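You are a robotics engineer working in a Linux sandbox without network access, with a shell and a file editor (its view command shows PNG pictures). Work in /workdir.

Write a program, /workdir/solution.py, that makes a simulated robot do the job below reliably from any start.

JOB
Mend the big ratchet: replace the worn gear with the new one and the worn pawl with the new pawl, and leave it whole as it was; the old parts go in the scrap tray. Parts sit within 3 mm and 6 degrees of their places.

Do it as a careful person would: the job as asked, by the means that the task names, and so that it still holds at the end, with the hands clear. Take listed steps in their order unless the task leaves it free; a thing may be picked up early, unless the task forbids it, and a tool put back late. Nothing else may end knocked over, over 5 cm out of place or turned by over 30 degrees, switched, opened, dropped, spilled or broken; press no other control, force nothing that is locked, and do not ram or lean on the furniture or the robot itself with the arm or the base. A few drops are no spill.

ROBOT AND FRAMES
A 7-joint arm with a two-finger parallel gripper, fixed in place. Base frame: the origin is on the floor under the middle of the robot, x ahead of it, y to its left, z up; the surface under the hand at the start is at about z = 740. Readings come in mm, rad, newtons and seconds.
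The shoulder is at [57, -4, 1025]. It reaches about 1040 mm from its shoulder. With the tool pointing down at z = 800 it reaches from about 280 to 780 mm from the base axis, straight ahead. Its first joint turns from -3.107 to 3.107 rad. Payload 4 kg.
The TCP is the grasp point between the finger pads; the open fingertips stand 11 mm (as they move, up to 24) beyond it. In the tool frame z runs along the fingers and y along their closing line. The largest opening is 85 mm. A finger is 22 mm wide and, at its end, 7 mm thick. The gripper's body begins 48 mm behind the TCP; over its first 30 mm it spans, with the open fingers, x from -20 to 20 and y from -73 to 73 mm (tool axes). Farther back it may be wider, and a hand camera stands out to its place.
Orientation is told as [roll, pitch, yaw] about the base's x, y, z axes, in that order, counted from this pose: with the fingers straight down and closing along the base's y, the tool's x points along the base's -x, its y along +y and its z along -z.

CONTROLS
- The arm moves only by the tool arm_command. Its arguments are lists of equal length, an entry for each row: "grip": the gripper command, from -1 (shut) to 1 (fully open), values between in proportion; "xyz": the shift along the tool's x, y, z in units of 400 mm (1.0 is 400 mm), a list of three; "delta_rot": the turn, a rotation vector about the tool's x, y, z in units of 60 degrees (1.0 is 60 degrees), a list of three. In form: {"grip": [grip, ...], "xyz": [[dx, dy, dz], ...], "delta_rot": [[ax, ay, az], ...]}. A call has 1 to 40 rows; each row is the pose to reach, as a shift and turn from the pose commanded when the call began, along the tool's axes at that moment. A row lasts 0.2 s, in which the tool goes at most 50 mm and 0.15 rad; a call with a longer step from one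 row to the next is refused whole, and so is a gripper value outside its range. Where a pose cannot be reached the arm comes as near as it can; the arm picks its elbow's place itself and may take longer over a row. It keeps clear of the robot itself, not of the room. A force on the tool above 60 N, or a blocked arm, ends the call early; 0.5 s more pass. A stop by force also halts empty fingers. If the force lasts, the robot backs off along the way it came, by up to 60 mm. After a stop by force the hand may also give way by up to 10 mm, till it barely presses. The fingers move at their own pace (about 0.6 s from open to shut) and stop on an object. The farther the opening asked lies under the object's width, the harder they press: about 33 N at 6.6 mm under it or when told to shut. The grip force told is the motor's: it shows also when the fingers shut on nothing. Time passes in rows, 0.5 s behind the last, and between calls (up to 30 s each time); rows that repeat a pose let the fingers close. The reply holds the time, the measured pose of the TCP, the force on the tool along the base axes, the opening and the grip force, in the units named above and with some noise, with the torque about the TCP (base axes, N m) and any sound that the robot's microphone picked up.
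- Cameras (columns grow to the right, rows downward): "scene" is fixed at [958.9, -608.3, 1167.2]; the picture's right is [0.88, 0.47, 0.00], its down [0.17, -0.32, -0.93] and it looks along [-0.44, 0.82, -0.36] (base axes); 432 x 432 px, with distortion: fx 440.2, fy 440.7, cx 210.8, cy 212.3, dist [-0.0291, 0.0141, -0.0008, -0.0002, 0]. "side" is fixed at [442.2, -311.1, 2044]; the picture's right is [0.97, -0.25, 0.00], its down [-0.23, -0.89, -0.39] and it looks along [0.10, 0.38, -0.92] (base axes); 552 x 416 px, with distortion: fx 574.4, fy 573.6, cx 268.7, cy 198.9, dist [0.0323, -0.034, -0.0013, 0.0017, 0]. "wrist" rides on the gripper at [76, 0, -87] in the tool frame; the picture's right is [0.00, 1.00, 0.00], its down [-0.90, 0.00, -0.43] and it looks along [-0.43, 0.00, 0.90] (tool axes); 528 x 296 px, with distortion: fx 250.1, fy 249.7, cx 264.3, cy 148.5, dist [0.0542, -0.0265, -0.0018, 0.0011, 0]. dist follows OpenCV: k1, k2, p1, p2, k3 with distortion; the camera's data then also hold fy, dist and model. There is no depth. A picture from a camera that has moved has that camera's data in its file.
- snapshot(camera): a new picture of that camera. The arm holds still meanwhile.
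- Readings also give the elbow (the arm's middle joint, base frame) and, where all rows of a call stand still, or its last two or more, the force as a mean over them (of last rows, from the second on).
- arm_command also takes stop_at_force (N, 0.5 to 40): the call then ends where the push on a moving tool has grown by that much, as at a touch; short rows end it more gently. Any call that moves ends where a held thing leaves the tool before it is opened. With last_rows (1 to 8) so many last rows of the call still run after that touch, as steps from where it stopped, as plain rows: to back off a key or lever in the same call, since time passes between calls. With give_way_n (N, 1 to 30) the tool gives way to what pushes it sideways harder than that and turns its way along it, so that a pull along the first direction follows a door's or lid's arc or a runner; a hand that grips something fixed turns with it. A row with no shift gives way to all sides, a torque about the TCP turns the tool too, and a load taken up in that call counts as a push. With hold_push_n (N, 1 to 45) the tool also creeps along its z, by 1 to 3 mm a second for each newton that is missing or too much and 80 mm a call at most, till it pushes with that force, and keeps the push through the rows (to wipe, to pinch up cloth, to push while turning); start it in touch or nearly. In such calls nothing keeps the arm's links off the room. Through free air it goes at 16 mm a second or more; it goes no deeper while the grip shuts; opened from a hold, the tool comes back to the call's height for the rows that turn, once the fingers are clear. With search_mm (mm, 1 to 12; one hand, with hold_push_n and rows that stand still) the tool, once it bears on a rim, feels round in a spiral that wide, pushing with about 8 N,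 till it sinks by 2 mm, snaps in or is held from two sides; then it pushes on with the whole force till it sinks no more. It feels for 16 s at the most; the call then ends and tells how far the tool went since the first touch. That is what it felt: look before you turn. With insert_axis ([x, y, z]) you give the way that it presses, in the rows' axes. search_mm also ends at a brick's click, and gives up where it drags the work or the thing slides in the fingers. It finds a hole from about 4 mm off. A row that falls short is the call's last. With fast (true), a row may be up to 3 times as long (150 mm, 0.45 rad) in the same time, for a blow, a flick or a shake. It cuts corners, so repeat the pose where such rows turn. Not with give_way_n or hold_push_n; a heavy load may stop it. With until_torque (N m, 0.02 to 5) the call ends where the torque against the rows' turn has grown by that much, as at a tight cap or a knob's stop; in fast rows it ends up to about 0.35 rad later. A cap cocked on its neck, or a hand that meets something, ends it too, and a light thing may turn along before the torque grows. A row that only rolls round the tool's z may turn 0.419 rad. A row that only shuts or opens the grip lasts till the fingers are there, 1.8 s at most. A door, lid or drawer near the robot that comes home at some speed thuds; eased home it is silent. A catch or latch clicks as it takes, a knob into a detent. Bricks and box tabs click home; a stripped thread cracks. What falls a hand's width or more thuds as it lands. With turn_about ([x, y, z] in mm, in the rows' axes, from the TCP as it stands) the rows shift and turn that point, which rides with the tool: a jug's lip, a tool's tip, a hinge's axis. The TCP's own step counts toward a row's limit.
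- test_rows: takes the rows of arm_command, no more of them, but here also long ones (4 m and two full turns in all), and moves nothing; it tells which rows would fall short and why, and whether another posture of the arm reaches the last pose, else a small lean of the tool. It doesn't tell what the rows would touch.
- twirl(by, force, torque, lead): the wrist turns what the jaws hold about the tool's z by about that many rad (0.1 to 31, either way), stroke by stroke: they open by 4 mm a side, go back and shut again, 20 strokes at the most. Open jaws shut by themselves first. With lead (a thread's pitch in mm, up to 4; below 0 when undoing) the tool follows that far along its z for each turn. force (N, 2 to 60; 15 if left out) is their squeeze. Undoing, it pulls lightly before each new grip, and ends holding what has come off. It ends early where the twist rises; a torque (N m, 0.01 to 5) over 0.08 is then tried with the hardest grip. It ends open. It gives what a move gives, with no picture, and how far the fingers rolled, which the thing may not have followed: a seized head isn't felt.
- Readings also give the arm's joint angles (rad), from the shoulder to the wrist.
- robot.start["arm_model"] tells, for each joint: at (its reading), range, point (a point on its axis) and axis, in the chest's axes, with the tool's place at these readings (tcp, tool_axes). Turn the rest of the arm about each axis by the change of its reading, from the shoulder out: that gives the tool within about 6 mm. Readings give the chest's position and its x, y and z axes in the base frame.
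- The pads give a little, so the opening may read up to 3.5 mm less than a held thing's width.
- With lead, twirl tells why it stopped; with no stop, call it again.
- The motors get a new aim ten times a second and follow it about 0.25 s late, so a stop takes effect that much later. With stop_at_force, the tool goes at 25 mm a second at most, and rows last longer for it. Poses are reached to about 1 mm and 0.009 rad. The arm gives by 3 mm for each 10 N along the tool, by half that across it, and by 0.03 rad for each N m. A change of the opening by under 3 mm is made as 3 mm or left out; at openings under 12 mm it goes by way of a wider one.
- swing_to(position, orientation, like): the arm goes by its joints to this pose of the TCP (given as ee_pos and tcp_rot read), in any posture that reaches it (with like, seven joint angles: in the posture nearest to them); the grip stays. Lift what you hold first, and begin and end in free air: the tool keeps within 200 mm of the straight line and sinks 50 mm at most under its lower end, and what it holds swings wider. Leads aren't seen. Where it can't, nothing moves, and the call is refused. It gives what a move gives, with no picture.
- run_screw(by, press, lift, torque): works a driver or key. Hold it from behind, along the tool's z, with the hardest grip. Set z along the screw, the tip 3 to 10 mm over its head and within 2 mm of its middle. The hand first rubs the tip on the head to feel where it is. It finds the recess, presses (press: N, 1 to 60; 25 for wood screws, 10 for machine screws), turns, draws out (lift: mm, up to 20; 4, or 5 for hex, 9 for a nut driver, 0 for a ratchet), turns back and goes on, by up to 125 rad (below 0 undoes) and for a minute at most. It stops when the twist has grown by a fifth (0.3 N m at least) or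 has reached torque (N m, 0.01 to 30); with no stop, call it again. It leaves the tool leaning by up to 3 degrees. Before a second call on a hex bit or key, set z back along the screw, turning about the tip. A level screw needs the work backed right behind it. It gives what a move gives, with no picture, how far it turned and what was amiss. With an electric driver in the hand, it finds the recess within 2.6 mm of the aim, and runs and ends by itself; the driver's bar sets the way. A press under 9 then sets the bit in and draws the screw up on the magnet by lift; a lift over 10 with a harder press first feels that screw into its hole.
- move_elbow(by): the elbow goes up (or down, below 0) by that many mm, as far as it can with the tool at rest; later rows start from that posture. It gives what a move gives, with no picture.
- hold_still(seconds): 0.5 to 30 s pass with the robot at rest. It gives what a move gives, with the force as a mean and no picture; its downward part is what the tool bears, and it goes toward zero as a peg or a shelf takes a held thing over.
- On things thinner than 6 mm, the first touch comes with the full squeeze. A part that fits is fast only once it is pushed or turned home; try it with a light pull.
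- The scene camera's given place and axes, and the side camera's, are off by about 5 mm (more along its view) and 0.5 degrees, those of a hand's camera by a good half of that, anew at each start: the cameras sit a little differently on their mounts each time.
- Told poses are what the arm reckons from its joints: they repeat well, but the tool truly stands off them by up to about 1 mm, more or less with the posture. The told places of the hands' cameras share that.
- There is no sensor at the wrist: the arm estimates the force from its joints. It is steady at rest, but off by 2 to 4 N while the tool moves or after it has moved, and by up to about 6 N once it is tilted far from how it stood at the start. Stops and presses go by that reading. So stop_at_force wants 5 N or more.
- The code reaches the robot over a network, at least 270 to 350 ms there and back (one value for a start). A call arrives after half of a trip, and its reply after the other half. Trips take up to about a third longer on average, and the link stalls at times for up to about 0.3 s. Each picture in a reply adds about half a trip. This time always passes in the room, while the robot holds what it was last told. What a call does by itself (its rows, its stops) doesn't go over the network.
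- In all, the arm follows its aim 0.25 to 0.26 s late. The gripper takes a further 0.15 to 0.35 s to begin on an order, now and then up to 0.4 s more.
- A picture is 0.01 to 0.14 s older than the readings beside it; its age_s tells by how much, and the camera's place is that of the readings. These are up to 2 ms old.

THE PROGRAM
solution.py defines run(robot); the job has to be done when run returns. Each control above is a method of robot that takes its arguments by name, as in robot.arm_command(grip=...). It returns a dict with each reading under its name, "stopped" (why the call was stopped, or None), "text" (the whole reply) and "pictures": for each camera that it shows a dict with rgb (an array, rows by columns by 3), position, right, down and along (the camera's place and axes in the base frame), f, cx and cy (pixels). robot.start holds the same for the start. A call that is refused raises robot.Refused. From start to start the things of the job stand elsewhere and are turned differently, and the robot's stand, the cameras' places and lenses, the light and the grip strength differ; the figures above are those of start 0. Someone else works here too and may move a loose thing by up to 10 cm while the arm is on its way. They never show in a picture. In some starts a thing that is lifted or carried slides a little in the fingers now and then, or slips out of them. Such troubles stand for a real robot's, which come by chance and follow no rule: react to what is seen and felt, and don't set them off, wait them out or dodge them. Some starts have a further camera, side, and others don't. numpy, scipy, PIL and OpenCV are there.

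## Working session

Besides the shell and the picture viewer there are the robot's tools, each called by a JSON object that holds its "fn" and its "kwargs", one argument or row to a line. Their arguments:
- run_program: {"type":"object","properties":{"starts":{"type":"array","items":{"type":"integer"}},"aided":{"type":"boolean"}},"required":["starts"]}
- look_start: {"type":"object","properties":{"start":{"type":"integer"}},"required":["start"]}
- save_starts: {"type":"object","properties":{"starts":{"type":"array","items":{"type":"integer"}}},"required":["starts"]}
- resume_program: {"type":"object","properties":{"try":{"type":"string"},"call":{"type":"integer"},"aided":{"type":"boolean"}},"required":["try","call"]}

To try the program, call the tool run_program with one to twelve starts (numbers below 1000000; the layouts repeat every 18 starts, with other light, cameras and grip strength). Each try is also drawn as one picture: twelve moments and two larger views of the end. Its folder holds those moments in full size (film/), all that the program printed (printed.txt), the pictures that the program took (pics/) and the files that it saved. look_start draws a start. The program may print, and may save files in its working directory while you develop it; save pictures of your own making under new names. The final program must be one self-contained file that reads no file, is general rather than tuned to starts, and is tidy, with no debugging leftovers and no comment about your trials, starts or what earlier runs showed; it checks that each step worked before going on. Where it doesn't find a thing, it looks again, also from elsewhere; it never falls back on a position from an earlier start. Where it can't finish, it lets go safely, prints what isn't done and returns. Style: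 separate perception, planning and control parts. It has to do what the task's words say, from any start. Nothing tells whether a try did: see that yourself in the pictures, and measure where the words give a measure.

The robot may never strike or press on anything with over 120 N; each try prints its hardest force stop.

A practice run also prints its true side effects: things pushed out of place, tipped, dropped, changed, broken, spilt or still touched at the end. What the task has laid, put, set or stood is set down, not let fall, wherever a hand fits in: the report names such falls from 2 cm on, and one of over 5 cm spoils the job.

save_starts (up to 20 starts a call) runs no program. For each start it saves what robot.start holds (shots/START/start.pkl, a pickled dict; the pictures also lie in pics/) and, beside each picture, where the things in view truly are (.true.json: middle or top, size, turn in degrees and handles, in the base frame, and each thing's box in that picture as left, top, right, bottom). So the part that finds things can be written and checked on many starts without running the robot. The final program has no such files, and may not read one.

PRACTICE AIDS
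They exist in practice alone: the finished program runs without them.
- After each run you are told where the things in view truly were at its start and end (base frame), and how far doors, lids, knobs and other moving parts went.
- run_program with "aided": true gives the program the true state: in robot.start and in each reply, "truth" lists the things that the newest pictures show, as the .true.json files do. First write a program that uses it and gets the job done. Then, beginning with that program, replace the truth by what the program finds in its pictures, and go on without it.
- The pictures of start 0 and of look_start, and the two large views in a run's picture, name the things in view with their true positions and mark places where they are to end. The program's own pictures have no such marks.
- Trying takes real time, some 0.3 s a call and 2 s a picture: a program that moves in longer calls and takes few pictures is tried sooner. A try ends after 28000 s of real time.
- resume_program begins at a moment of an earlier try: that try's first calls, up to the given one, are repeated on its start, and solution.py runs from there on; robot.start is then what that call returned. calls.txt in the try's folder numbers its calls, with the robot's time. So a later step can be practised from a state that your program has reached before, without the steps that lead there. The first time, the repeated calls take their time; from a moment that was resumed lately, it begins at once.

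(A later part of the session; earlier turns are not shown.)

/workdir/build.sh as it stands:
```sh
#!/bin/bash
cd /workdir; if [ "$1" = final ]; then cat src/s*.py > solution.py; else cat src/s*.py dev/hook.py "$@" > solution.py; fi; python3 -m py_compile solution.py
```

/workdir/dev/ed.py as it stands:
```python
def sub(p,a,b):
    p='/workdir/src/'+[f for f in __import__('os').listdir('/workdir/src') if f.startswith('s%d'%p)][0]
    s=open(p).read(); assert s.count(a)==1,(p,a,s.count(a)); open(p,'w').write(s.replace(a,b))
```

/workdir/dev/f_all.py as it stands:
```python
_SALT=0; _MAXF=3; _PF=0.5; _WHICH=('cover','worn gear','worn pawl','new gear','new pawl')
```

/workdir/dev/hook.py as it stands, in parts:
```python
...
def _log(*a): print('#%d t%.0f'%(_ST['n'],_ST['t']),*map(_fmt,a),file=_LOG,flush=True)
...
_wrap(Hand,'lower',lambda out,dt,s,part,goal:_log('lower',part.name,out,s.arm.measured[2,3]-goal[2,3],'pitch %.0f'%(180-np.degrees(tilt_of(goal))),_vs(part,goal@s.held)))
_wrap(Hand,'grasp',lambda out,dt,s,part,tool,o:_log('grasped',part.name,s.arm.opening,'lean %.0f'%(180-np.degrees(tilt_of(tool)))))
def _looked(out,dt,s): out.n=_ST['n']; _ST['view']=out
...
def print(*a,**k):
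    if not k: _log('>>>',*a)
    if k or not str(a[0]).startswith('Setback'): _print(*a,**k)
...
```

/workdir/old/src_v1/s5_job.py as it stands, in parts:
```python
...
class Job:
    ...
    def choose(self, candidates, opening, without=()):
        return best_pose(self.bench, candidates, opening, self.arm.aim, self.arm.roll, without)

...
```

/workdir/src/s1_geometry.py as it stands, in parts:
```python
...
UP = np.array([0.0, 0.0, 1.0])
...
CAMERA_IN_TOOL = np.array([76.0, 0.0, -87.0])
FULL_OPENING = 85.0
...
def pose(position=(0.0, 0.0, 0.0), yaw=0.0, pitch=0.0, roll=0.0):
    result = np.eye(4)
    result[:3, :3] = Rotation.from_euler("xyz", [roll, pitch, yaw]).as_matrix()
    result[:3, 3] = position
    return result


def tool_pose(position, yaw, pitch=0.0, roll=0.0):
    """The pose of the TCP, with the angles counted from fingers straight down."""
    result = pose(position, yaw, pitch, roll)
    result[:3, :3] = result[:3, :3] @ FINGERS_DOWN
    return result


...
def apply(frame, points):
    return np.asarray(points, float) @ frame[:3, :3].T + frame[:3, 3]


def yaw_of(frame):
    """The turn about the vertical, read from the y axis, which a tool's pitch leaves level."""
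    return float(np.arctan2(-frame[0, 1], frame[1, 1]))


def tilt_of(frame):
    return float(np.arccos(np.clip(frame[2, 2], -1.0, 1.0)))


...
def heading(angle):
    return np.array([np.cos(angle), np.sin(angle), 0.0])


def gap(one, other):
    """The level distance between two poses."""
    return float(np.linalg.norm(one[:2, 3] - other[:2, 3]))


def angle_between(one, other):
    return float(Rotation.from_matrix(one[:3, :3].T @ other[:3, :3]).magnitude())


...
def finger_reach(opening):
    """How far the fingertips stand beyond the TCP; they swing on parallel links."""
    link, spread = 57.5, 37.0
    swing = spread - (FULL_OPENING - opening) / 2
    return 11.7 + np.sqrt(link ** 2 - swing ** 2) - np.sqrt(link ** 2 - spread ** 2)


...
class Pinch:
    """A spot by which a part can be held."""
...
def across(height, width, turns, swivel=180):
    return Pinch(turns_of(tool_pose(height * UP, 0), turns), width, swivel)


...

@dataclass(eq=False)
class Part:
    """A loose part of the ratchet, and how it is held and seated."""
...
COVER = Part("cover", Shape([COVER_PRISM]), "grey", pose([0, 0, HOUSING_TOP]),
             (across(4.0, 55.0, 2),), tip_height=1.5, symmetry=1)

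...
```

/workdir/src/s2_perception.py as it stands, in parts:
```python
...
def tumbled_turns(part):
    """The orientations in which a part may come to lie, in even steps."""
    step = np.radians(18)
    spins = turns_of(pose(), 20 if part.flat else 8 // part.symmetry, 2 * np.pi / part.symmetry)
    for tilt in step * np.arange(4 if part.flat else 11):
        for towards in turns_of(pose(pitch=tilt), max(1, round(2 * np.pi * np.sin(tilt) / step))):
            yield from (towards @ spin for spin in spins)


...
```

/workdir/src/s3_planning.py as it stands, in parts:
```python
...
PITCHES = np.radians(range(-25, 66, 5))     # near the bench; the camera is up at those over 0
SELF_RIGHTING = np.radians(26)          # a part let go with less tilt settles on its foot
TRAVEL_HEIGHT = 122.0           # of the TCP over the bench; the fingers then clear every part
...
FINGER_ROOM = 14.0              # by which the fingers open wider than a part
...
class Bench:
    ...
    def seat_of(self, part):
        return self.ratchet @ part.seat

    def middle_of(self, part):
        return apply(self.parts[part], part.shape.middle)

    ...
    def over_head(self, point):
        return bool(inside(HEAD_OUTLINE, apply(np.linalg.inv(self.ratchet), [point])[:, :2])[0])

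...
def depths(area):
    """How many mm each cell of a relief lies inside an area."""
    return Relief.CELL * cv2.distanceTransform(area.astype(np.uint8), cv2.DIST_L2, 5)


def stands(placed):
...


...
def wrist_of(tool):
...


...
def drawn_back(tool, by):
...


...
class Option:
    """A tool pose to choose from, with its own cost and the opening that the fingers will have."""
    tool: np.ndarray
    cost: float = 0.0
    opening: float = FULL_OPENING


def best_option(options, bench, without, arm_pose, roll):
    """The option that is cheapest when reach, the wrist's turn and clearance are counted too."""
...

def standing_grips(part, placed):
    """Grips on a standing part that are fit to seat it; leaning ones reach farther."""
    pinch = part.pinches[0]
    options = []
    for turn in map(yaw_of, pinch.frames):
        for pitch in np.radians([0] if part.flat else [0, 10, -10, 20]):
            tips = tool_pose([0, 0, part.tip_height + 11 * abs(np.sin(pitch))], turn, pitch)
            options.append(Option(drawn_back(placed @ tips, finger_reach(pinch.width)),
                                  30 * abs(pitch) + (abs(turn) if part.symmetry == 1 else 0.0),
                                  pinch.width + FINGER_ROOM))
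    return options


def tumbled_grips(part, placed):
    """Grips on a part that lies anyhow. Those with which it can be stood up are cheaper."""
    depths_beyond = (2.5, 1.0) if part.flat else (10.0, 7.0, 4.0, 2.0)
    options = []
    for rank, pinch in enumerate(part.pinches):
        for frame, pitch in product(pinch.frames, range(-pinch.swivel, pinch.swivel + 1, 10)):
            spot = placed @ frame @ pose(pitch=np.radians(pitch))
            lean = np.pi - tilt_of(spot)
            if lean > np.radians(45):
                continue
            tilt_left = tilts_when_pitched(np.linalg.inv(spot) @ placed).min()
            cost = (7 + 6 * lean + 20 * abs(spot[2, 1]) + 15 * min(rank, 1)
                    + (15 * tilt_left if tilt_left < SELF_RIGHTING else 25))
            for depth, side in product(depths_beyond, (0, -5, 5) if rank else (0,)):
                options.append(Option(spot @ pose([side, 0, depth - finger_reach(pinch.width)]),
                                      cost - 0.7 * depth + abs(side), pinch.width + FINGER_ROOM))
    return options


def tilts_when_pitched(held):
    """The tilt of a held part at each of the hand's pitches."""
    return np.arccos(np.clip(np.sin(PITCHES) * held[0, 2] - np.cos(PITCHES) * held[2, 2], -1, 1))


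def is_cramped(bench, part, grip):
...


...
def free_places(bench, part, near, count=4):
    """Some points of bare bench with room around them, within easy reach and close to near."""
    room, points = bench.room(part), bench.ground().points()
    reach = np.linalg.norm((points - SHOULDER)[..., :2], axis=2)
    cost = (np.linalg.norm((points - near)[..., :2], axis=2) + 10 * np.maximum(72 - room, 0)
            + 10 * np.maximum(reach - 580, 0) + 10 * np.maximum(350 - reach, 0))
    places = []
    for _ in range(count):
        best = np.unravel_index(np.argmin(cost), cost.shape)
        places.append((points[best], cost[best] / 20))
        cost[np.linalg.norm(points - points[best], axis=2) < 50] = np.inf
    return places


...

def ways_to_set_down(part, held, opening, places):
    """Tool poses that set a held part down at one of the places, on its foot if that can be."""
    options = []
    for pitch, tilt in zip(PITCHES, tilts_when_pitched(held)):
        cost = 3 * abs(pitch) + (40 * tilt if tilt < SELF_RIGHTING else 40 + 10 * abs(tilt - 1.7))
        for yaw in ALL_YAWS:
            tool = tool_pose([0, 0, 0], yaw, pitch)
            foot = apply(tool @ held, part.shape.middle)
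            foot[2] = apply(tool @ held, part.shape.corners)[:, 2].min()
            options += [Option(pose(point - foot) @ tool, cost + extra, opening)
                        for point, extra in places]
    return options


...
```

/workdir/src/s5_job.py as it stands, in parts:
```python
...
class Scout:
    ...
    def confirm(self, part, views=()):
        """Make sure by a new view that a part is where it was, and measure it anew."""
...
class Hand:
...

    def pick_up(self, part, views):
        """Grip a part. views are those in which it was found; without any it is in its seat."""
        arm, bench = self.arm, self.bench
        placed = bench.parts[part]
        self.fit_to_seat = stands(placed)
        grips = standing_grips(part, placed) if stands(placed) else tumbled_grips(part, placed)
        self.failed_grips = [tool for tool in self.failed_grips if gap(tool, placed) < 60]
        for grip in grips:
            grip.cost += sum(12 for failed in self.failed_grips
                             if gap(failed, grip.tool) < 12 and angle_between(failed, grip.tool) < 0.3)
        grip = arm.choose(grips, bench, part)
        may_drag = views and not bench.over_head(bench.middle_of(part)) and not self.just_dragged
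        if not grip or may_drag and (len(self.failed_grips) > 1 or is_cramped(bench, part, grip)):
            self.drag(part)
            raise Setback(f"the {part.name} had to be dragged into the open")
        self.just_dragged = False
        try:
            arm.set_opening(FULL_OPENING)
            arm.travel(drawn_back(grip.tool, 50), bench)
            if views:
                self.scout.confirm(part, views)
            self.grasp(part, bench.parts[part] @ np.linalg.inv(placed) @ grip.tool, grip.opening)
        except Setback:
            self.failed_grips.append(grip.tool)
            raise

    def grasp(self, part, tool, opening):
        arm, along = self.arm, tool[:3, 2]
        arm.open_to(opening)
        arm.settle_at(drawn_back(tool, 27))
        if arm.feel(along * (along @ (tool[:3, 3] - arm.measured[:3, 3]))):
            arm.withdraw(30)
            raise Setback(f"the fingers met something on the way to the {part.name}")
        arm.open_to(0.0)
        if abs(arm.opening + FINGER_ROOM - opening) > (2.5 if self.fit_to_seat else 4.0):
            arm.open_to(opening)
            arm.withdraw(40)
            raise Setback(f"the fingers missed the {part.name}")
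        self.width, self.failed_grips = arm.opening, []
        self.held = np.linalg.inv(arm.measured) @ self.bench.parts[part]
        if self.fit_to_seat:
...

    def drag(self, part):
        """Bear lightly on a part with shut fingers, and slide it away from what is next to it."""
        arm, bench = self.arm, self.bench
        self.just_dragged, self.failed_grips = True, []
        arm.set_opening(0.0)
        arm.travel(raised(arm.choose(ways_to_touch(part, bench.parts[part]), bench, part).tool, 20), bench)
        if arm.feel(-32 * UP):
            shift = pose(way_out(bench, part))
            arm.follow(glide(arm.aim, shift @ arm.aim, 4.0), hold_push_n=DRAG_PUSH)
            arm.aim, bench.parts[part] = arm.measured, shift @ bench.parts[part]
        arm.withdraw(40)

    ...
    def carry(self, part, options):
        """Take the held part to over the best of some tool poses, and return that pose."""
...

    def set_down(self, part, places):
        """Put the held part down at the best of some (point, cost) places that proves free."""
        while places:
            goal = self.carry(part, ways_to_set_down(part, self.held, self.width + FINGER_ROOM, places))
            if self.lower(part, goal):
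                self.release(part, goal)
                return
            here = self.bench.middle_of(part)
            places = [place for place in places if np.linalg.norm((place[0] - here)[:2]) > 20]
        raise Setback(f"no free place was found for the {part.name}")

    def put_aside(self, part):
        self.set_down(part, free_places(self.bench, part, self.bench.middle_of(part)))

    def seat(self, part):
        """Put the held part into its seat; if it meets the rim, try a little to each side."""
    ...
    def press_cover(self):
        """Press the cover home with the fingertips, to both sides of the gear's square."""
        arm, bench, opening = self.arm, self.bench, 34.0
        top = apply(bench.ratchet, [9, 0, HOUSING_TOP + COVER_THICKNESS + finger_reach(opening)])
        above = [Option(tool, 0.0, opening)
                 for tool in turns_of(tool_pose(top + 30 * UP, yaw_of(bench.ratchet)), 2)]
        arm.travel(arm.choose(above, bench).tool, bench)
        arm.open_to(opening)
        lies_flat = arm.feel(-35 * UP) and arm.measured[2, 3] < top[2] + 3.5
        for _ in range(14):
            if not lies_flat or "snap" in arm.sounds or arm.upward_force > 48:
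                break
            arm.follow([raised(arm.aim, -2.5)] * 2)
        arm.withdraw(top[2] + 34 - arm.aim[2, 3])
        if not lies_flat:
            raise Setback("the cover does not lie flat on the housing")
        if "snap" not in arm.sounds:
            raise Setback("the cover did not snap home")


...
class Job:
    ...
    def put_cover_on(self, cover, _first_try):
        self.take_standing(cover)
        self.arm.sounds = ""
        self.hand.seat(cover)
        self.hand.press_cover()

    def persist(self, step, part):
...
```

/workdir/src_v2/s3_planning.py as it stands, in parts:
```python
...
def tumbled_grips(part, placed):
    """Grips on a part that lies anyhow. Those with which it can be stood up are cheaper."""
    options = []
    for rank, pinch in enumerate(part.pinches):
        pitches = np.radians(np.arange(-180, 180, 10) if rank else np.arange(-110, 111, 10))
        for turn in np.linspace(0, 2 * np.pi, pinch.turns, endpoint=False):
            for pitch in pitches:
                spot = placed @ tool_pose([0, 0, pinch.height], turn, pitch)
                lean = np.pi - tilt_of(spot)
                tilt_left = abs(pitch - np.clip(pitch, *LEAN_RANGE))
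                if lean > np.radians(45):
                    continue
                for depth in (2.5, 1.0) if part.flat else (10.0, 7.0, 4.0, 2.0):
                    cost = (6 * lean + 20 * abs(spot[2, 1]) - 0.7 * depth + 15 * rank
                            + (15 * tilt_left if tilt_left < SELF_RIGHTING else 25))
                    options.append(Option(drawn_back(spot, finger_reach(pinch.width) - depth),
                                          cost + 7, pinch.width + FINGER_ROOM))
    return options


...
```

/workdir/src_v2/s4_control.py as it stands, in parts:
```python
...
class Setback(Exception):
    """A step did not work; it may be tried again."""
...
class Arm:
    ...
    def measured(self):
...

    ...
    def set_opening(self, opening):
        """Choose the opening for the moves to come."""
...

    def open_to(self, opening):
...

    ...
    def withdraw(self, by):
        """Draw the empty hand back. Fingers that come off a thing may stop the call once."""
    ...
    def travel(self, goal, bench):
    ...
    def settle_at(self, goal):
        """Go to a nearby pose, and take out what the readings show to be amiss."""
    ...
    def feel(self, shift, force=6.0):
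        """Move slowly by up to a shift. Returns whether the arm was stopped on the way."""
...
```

View /tmp/a.png

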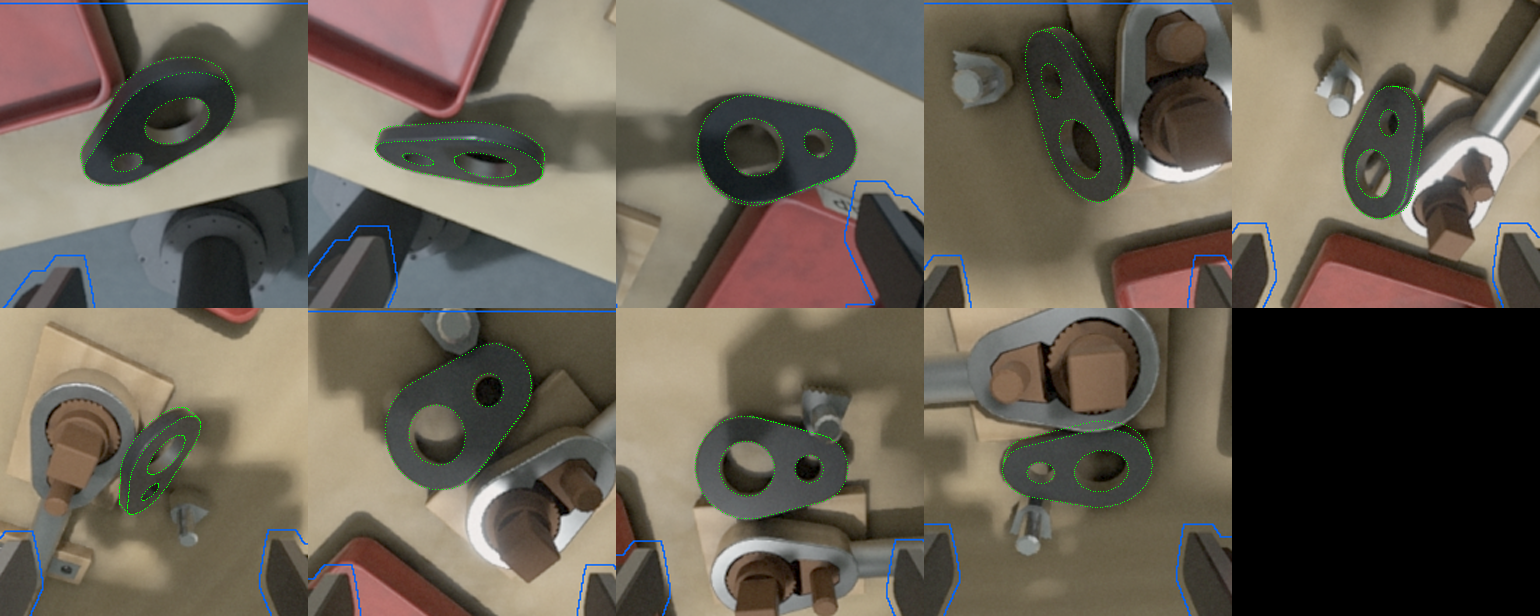

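```bash
cd /workdir && cat > /tmp/e.py <<'E'
exec(open('/workdir/dev/ed.py').read())
sub(1,'''@dataclass(eq=False)
class Part:''','''def by_the_ring():
    """With one finger in the cover's big hole and the other outside its rim."""
    angles = np.radians(np.arange(75, 286, 15))
    return Pinch([tool_pose(18.5 * heading(angle) + 4 * UP, angle + side * np.pi / 2)
                  for angle in angles for side in (1, -1)], 17.7, 20)


@dataclass(eq=False)
class Part:''')
sub(1,'(across(4.0, 55.0, 2),)','(across(4.0, 55.0, 2), by_the_ring())')
sub(2,'np.arange(4 if part.flat else 11)','np.arange(5 if part.flat else 11)')
sub(3,'''SELF_RIGHTING =''','''FLIP_PITCH = np.radians(55)             # to either side, to turn the cover over
SELF_RIGHTING =''')
sub(3,'''    opening: float = FULL_OPENING

''','''    opening: float = FULL_OPENING
    fit_to_seat: bool = False       # of a grip: whether the part will sit true in the fingers

''')
sub(3,'''def standing_grips(part, placed):
    """Grips on a standing part that are fit to seat it; leaning ones reach farther."""
    pinch = part.pinches[0]
    options = []
    for turn in map(yaw_of, pinch.frames):
        for pitch in np.radians([0] if part.flat else [0, 10, -10, 20]):
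            tips = tool_pose([0, 0, part.tip_height + 11 * abs(np.sin(pitch))], turn, pitch)
            options.append(Option(drawn_back(placed @ tips, finger_reach(pinch.width)),
                                  30 * abs(pitch) + (abs(turn) if part.symmetry == 1 else 0.0),
                                  pinch.width + FINGER_ROOM))
    return options
''','''def standing_grip(part, placed, turn, pitch):
    width = part.pinches[0].width
    tips = tool_pose([0, 0, part.tip_height + 11 * abs(np.sin(pitch))], turn, pitch)
    return Option(drawn_back(placed @ tips, finger_reach(width)),
                  30 * abs(pitch) + (abs(turn) if part.symmetry == 1 else 0.0),
                  width + FINGER_ROOM, fit_to_seat=True)


def standing_grips(part, placed):
    """Grips on a standing part that are fit to seat it; leaning ones reach farther."""
    pitches = np.radians([0] if part.flat else [0, 10, -10, 20])
    return [standing_grip(part, placed, yaw_of(frame), pitch)
            for frame in part.pinches[0].frames for pitch in pitches]
''')
sub(3,'''    depths_beyond = (2.5, 1.0) if part.flat else (10.0, 7.0, 4.0, 2.0)
    options = []
    for rank, pinch in enumerate(part.pinches):
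''','''    overlaps = (2.5, 1.0) if part.flat else (10.0, 7.0, 4.0, 2.0)
    options = []
    for rank, pinch in enumerate(part.pinches):
        sides = (0, -5, 5) if rank and not part.flat else (0,)
''')
sub(3,'''            if lean > np.radians(45):
                continue
            tilt_left = tilts_when_pitched(np.linalg.inv(spot) @ placed).min()
            cost = (7 + 6 * lean + 20 * abs(spot[2, 1]) + 15 * min(rank, 1)
                    + (15 * tilt_left if tilt_left < SELF_RIGHTING else 25))
            for depth, side in product(depths_beyond, (0, -5, 5) if rank else (0,)):
                options.append(Option(spot @ pose([side, 0, depth - finger_reach(pinch.width)]),
                                      cost - 0.7 * depth + abs(side), pinch.width + FINGER_ROOM))
    return options


def tilts_when_pitched(held):
    """The tilt of a held part at each of the hand's pitches."""
    return np.arccos(np.clip(np.sin(PITCHES) * held[0, 2] - np.cos(PITCHES) * held[2, 2], -1, 1))
''','''            if lean > np.radians(55 if part.flat else 45):
                continue
            tilt_left = tilt_when_pitched(np.linalg.inv(spot) @ placed, PITCHES).min()
            cost = (40 + 6 * lean + 20 * abs(spot[2, 1]) + (15 if len(sides) > 1 else rank)
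                    + (15 * tilt_left if tilt_left < SELF_RIGHTING else 25))
            for overlap, side in product(overlaps, sides):
                options.append(Option(spot @ pose([side, 0, overlap - finger_reach(pinch.width)]),
                                      cost - 0.7 * overlap + abs(side), pinch.width + FINGER_ROOM))
    return options


def tilt_when_pitched(held, pitch):
    return np.arccos(np.clip(np.sin(pitch) * held[0, 2] - np.cos(pitch) * held[2, 2], -1, 1))
''')
sub(3,'''def ways_to_set_down(part, held, opening, places):''','''def ways_to_set_down(part, held, opening, places, pitches):''')
sub(3,'''    for pitch, tilt in zip(PITCHES, tilts_when_pitched(held)):
''','''    for pitch in pitches:
        tilt = tilt_when_pitched(held, pitch)
''')
sub(3,'''    """Some points of bare bench with room around them, within easy reach and close to near."""''',
'''    """Some roomy points of bare bench close to near, within easy reach and away from its edges."""''')
sub(3,'''            + 10 * np.maximum(reach - 580, 0) + 10 * np.maximum(350 - reach, 0))
''','''            + 10 * np.maximum(reach - 580, 0) + 10 * np.maximum(350 - reach, 0)
            + np.maximum(130 - depths(bench.mapped), 0))
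''')
s=open('/workdir/src/s5_job.py').read()
a=s.index('    def pick_up(self, part, views):'); b=s.index('    def drag(self, part):')
s=s[:a]+'''    def pick_up(self, part, views):
        """Grip a part. views are those in which it was found; without any it is in its seat."""
        arm, bench = self.arm, self.bench
        placed = bench.parts[part]
        grips = standing_grips(part, placed) if stands(placed) else []
        grips += tumbled_grips(part, placed) if views else []
        self.failed_grips = [tool for tool in self.failed_grips if gap(tool, placed) < 60]
        for grip in grips:
            grip.cost += sum(20 for failed in self.failed_grips
                             if gap(failed, grip.tool) < 12 and angle_between(failed, grip.tool) < 0.3)
        grip = arm.choose(grips, bench, part)
        may_drag = views and not bench.over_head(bench.middle_of(part)) and not self.just_dragged
        if not grip or may_drag and (len(self.failed_grips) > 2 or is_cramped(bench, part, grip)):
            self.drag(part)
            raise Setback(f"the {part.name} had to be dragged into the open")
        self.just_dragged = False
        try:
            self.grasp(part, grip, views)
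        except Setback:
            self.failed_grips.append(grip.tool)
            raise

    def grasp(self, part, grip, views=()):
        """Go to a grip, look once more if there are views to compare with, and shut the fingers."""
        arm, bench = self.arm, self.bench
        on_part = np.linalg.inv(bench.parts[part]) @ grip.tool
        arm.set_opening(FULL_OPENING)
        arm.travel(drawn_back(grip.tool, 50), bench)
        if views:
            self.scout.confirm(part, views)
        tool = bench.parts[part] @ on_part
        arm.open_to(grip.opening)
        arm.settle_at(drawn_back(tool, 27))
        if arm.feel(tool[:3, 2] * (tool[:3, 2] @ (tool[:3, 3] - arm.measured[:3, 3]))):
            arm.withdraw(30)
            raise Setback(f"the fingers met something on the way to the {part.name}")
        arm.open_to(0.0)
        if abs(arm.opening + FINGER_ROOM - grip.opening) > (2.5 if grip.fit_to_seat else 4.0):
            arm.open_to(grip.opening)
            arm.withdraw(40)
            raise Setback(f"the fingers missed the {part.name}")
        self.width, self.fit_to_seat, self.failed_grips = arm.opening, grip.fit_to_seat, []
        self.held = np.linalg.inv(arm.measured) @ bench.parts[part]
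        if self.fit_to_seat:
            self.held[1, 3] = 0.0

'''+s[b:]
open('/workdir/src/s5_job.py','w').write(s)
sub(5,'''        if arm.feel(-32 * UP):
''','''        if arm.feel((bench.middle_of(part)[2] - 5 + finger_reach(0.0) - arm.aim[2, 3]) * UP):
''')
sub(5,'''    def set_down(self, part, places):''','''    def set_down(self, part, places, pitches=PITCHES):''')
sub(5,'''            goal = self.carry(part, ways_to_set_down(part, self.held, self.width + FINGER_ROOM, places))
''','''            goal = self.carry(part, ways_to_set_down(part, self.held, self.width + FINGER_ROOM,
                                                     places, pitches))
''')
sub(5,'''    def put_aside(self, part):
        self.set_down(part, free_places(self.bench, part, self.bench.middle_of(part)))
''','''    def put_aside(self, part, pitches=PITCHES):
        self.set_down(part, free_places(self.bench, part, self.bench.middle_of(part)), pitches)

    def turn_over(self, cover):
        """Take the cover off the head, and stand it on its small end so that it tips over."""
        self.grasp(cover, standing_grip(cover, self.bench.seat_of(cover), 0.0, -FLIP_PITCH))
        self.put_aside(cover, [FLIP_PITCH])
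''')
sub(5,'''        """Press the cover home with the fingertips, to both sides of the gear's square."""''',
'''        """Press the cover with the fingertips, beside the gear's square. Returns if it snapped home."""''')
sub(5,'''        if "snap" not in arm.sounds:
            raise Setback("the cover did not snap home")
''','''        return "snap" in arm.sounds
''')
sub(5,'''        self.hand.press_cover()
''','''        if not self.hand.press_cover():
            self.hand.turn_over(cover)
            raise Setback("the cover did not snap home, so it was turned over")
''')
s=open('/workdir/dev/hook.py').read()
s=s.replace("lambda out,dt,s,part,tool,o:_log('grasped',part.name,s.arm.opening,'lean %.0f'%(180-np.degrees(tilt_of(tool))))","lambda out,dt,s,part,g,*v:_log('grasped',part.name,s.arm.opening,'lean %.0f'%(180-np.degrees(tilt_of(g.tool))),g.fit_to_seat)")
open('/workdir/dev/hook.py','w').write(s)
E
python3 /tmp/e.py; ./build.sh; python3 - <<'E'
exec(open('/workdir/dev/lib.py').read())
for turn in (0,np.pi):
  for p in (FLIP_PITCH,-FLIP_PITCH):
    g=standing_grip(COVER,pose(),turn,p).tool; held=np.linalg.inv(g)
    T=tool_pose([0,0,0],0,-p); 
    print(round(turn),round(p,2),'wrist',wrist_of(g).round(),'cam',apply(g,CAMERA_IN_TOOL).round(),'small end z after',(T@held)[2,0].round(2),'tilt',np.degrees(tilt_of(T@held)).round())
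E
```

```text
0 0.96 wrist [271.   0. 200.] cam [ 45.   0. 135.] small end z after 0.94 tilt 110.0
0 -0.96 wrist [-271.    0.  200.] cam [-132.    0.   10.] small end z after -0.94 tilt 110.0
3 0.96 wrist [-271.    0.  200.] cam [-45.   0. 135.] small end z after -0.94 tilt 110.0
3 -0.96 wrist [271.  -0. 200.] cam [132.  -0.  10.] small end z after 0.94 tilt 110.0
```

```bash
cd /workdir && cat > /tmp/e.py <<'E'
exec(open('/workdir/dev/ed.py').read())
sub(5,'''seat_of(cover), 0.0, -FLIP_PITCH))
        self.put_aside(cover, [FLIP_PITCH])''','''seat_of(cover), np.pi, FLIP_PITCH))
        self.put_aside(cover, [-FLIP_PITCH])''')
E
python3 /tmp/e.py; python3 dev/mkresume.py runs/024_start32/case093.pkl 7; ./build.sh dev/res.py; sed -n '82,86p' runs/024_start32/calls.txt | cut -c1-100
```

```text
82 191.0 s arm_command
83 195.1 s arm_command
84 196.4 s arm_command
85 198.2 s arm_command
86 198.6 s snapshot
```

{"fn": "resume_program", "kwargs": {
  "try": "024_start32",
  "call": 84,
  "aided": true
}}

```text
start 32: the program ran to its end; ended at 411 s after 87 calls; force stops 0; side effects: none; picture: runs/025_start32/film.png
truly, at the start (base frame, mm): new pawl middle [540.0, 327.0, 761.0], turned -16.0 degrees; new gear middle [493.0, 382.0, 765.0], turned 125.0 degrees; ratchet cover middle [479.0, 235.0, 780.0], turned -45.0 degrees; worn gear middle [470.0, 244.0, 782.0], turned -45.0 degrees; worn pawl middle [492.0, 222.0, 778.0], turned -45.0 degrees; scrap tray top [353.0, 325.0, 744.0], turned -45.0 degrees; scrap tray middle [353.0, 325.0, 756.0], turned -45.0 degrees
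truly, at the end (base frame, mm): new pawl middle [540.0, 327.0, 761.0], turned -16.0 degrees; new gear middle [493.0, 382.0, 765.0], turned 125.0 degrees; ratchet cover middle [479.0, 235.0, 780.0], turned -45.0 degrees; worn gear middle [470.0, 244.0, 782.0], turned -45.0 degrees; worn pawl middle [492.0, 222.0, 778.0], turned -45.0 degrees; scrap tray top [353.0, 325.0, 744.0], turned -45.0 degrees; scrap tray middle [353.0, 325.0, 756.0], turned -45.0 degrees; leaflet middle [796.0, 438.0, 873.0], turned -34.0 degrees
The ratchet is mended.
```

```bash
cd /workdir && sed -E 's/tool d\[[^]]*\] //; s/\.0//g' runs/025_start32/log.txt | cut -c1-150 | tail -22;  python3 dev/mkresume.py runs/024_start37/case034.pkl 1 2; ./build.sh dev/res.py
```

```text
#10 t219 standing cover 2 [469.5 242.7 783] y-39.6 t0 e-0.80 c0.55 ERR [74.6 68.4 43. ] TRUE y-16 t180
#15 t232 tumbled cover [498.4 238.5 789.8] y-101 t73.3 e-02 c0.55 ERR [100.9  61.6  49.1] TRUE y-16 t180 12s
#17 t248 cands cover [392.9 169.2 739] y-14.9 t0 e0.78 c0.87 | ERR [ 0.5 -0.2 -1. ] TRUE y-16 t180
#19 t252 standing cover 1 [392.5 169.3 739] y-15.7 t0 e0.79 c0.89 ERR [ 0.1 -0.2 -1. ] TRUE y-16 t180
#21 t258 standing cover 2 [392.7 169.5 739] y-16.1 t0 e0.81 c0.90 ERR [ 0.1 -0.1 -1. ] TRUE y-16 t180
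#23 t266 confirm cover [392.7 169.6 739] y-16.3 t0 e0.79 ERR [ 0.1 -0.  -1. ] TRUE y-16 t180
#29 t278 grasped cover 54.8 lean 0 True
#32 t289 lower cover True -0.2 pitch 0 ERR [ 0.3 -0.2 -1. ] TRUE y-45 t180
#48 t316   ! stopped in row 5: the held thing left the tool; the commanded pose is  [] [475.8, 237.4, 824.4] 34.4 [0.6, 1.7, -0.9]
#54 t331 grasped cover 53.6 lean 55 True
#59 t345 lower cover True 0.9 pitch 55 ERR [-0.3  1.1 -0.8] TRUE y150 t69
#60 t347 EVENT ratchet cover since #59: [419, 146, 779] -> [448, 132, 744] tilt 69->0 z [740, 748]
#61 t349 >>> Setback: the cover did not snap home, so it was turned over
#63 t352 standing cover 1 [410.8 114.6 739] y51.7 t0 e0.23 c0.44 ERR [-29.2  -7.2  -1. ] TRUE y151 t0
#65 t358 standing cover 2 [459.5 125.3 739] y151.6 t0 e0.82 c0.92 ERR [ 0.1 -0.6 -1. ] TRUE y151 t0
#67 t364 confirm cover [459.4 125.3 739] y151.4 t0 e0.81 ERR [ 0.  -0.5 -1. ] TRUE y151 t0
#72 t375 grasped cover 54.8 lean 0 True
#77 t392 lower cover True 0.8 pitch 0 ERR [-0.7 -0.2 -2. ] TRUE y-45 t0
#85 t407   !  ['heard: snap'] [476.6, 237.7, 806.3] 34.8 [-2.5, -0.6, 12.7]
#87 t411 >>> The ratchet is mended.
#87 t411 END cpu 20
```

{"fn": "resume_program", "kwargs": {
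  "try": "024_start37",
  "call": 25,
  "aided": true
}}

```text
start 37: the program ran to its end; ended at 145 s after 31 calls; force stops 0; side effects: none; picture: runs/026_start37/film.png
truly, at the start (base frame, mm): new pawl middle [663.0, 401.0, 761.0], turned 106.0 degrees; new gear middle [520.0, 497.0, 765.0], turned 90.0 degrees; ratchet cover middle [550.0, 306.0, 780.0], turned -45.0 degrees; worn gear middle [541.0, 315.0, 782.0], turned -45.0 degrees; worn pawl middle [563.0, 292.0, 778.0], turned -45.0 degrees; scrap tray top [424.0, 396.0, 744.0], turned -45.0 degrees
truly, at the end (base frame, mm): new pawl middle [663.0, 401.0, 761.0], turned 106.0 degrees; new gear middle [520.0, 497.0, 765.0], turned 90.0 degrees; ratchet cover middle [466.0, 241.0, 744.0], turned 179.0 degrees; worn gear middle [541.0, 315.0, 782.0], turned -45.0 degrees; worn pawl middle [563.0, 292.0, 778.0], turned -45.0 degrees; scrap tray top [425.0, 397.0, 744.0], turned -45.0 degrees; scrap tray middle [425.0, 397.0, 756.0], turned -45.0 degrees
The ratchet is mended.
```

```bash
cd /workdir && sed -E 's/tool d\[[^]]*\] //; s/\.0//g' runs/026_start37/log.txt | cut -c1-150 | tail -12;  python3 dev/mkresume.py runs/024_start36/case090.pkl 7; ./build.sh dev/res.py
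```

```text
#5 t74   !  ['out of reach, approached as far as the arm can: row 14 (row 14: joint 4, 6 at its end (1 is at the shoulder); short by 2 mm and 052 rad)
#8 t79 standing cover 1 [488.2 277.3 739.2] y-30 t0 e0.13 c00 ERR [ 90.4 -11.2 -16.8] TRUE y159 t44
#10 t85 standing cover 2 [408.2 278.6 739.2] y-7.2 t0 e0.36 c0.46 ERR [ 12.1  -5.1 -16.8] TRUE y159 t44
#15 t97 tumbled cover [422.5 279.9 758.8] y169 t44 e0.73 c0.96 ERR [ 0.1  0.2 -0.8] TRUE y159 t44 12s
#17 t116 confirm cover [422.7 279.8 758.6] y168.5 t45 e0.74 ERR [ 0.3  0.  -0.9] TRUE y159 t44
#23 t128 grasped cover 17.8 lean 25 False
#27 t137 lower cover True -1.7 pitch 15 ERR [-0.5  0.2  0.6] TRUE y179 t3
#30 t142 confirm cover [478.9 240.8 739.7] y178.7 t2.7 e0.74 ERR [-0.1 -0.1 -0.5] TRUE y179 t0
#31 t144 >>> The ratchet is mended.
#31 t144 END cpu 15
```

{"fn": "resume_program", "kwargs": {
  "try": "024_start36",
  "call": 70,
  "aided": true
}}

```text
start 36: the program ran to its end; ended at 347 s after 66 calls; force stops 0; side effects: none; picture: runs/027_start36/film.png
truly, at the start (base frame, mm): new pawl middle [553.0, 202.0, 761.0], turned -145.0 degrees; new gear middle [507.0, 455.0, 765.0], turned -103.0 degrees; ratchet cover middle [479.0, 164.0, 780.0], turned -45.0 degrees; worn gear middle [470.0, 173.0, 782.0], turned -45.0 degrees; worn pawl middle [492.0, 151.0, 778.0], turned -45.0 degrees; scrap tray top [354.0, 255.0, 744.0], turned -45.0 degrees; scrap tray middle [354.0, 255.0, 756.0], turned -45.0 degrees; work shorts middle [158.0, 653.0, 743.0], its own corners (two of the hem, then the upper outer ends) [[214.0, 260.0, 746.0], [-235.0, 709.0, 746.0], [188.0, 964.0, 747.0], [466.0, 685.0, 750.0]], the middle of its top edge [329.0, 824.0, 743.0],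 100% lying open
truly, at the end (base frame, mm): new pawl middle [555.0, 204.0, 761.0], turned -148.0 degrees; new gear middle [507.0, 455.0, 765.0], turned -103.0 degrees; ratchet cover middle [479.0, 164.0, 780.0], turned -45.0 degrees; worn gear middle [470.0, 173.0, 782.0], turned -45.0 degrees; worn pawl middle [492.0, 151.0, 778.0], turned -45.0 degrees; scrap tray top [354.0, 255.0, 744.0], turned -45.0 degrees; scrap tray middle [354.0, 255.0, 756.0], turned -45.0 degrees; leaflet middle [822.0, 403.0, 873.0], turned -44.0 degrees
The ratchet is mended.
```

```bash
cd /workdir && sed -E 's/tool d\[[^]]*\] //; s/\.0//g' runs/027_start36/log.txt | cut -c1-150 | tail -22
```

```text
#10 t189 standing cover 2 [471.3 176.4 783] y-49.9 t0 e-0.86 c0.57 ERR [-30.3 -31.6  26. ] TRUE y-37 t48
#15 t202 tumbled cover [498.7 199.3 797.8] y-17.8 t71.3 e05 c0.52 ERR [ -8.2 -10.9  42. ] TRUE y-37 t48 12s
#17 t218 cands cover [504.6 210.3 775] y-51.9 t0 e0.18 c0.39 | ERR [ 2.6  2.  18. ] TRUE y-37 t48
#19 t222 standing cover 1 [517.1 182 775] y129.2 t0 e02 c0.44 ERR [-1.1 -6.  18. ] TRUE y-37 t48
#21 t228 standing cover 2 [519.8 178 775] y129.8 t0 e-0.14 c0.50 ERR [  1.5 -10.   18. ] TRUE y-37 t48
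#26 t240 tumbled cover [498 203.7 759.5] y-25.6 t48.7 e0.57 c10 ERR [ 0.4  0.  -1.3] TRUE y-37 t48 12s
#28 t259 confirm cover [498 203.7 759.7] y-25.5 t48.8 e0.64 ERR [ 0.3  0.  -1.1] TRUE y-37 t48
#32 t269 grasped cover 18.1 lean 29 False
#35 t278 lower cover True 0.9 pitch 15 ERR [ 2.5  1.5 -0.9] TRUE y-48 t5
#39 t285 standing cover 1 [509.3 293.2 739] y-48.8 t0 e0.81 c0.91 ERR [-0.1  0.4 -1. ] TRUE y-49 t0
#41 t290 standing cover 2 [509.4 293.1 739] y-48.8 t0 e0.78 c0.90 ERR [-0.   0.4 -1. ] TRUE y-49 t0
#44 t300 confirm cover [509.4 293.2 739] y-48.8 t0 e0.87 ERR [ 0.   0.5 -1. ] TRUE y-49 t0
#50 t312 grasped cover 54.8 lean 0 True
#55 t326 lower cover True 0.6 pitch 0 ERR [ 0.3  0.6 -2. ] TRUE y-45 t0
#64 t343   !  ['heard: snap'] [478, 168.1, 806.8] 34.9 [-1.4, -2.4, 18.7]
#66 t347 >>> The ratchet is mended.
#66 t347 END cpu 32
```

```bash
cd /workdir && echo "_SALT=2; _MAXF=4; _PF=0.5; _WHICH=('cover','worn gear','worn pawl','new gear','new pawl')" > dev/f_all.py && ./build.sh dev/fault.py dev/f_all.py
cat > dev/sum.sh <<'E'
#!/bin/bash
# one line per try of a batch
for d in /workdir/runs/$1_*; do echo "${d##*/}: faults $(grep -c FAULT $d/log.txt) setbacks $(grep Setback $d/log.txt | grep -vc purpose) | $(grep Setback $d/log.txt | grep -v purpose | sed -E 's/.*Setback: (the )?//' | cut -c1-48 | uniq -c | sed -E 's/^ +//' | head -6 | tr '\n' ';') | $(grep 'Not done\|is mended' $d/log.txt | cut -c1-60)"; done
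E
chmod +x dev/sum.sh
```

```text
(no output)
```

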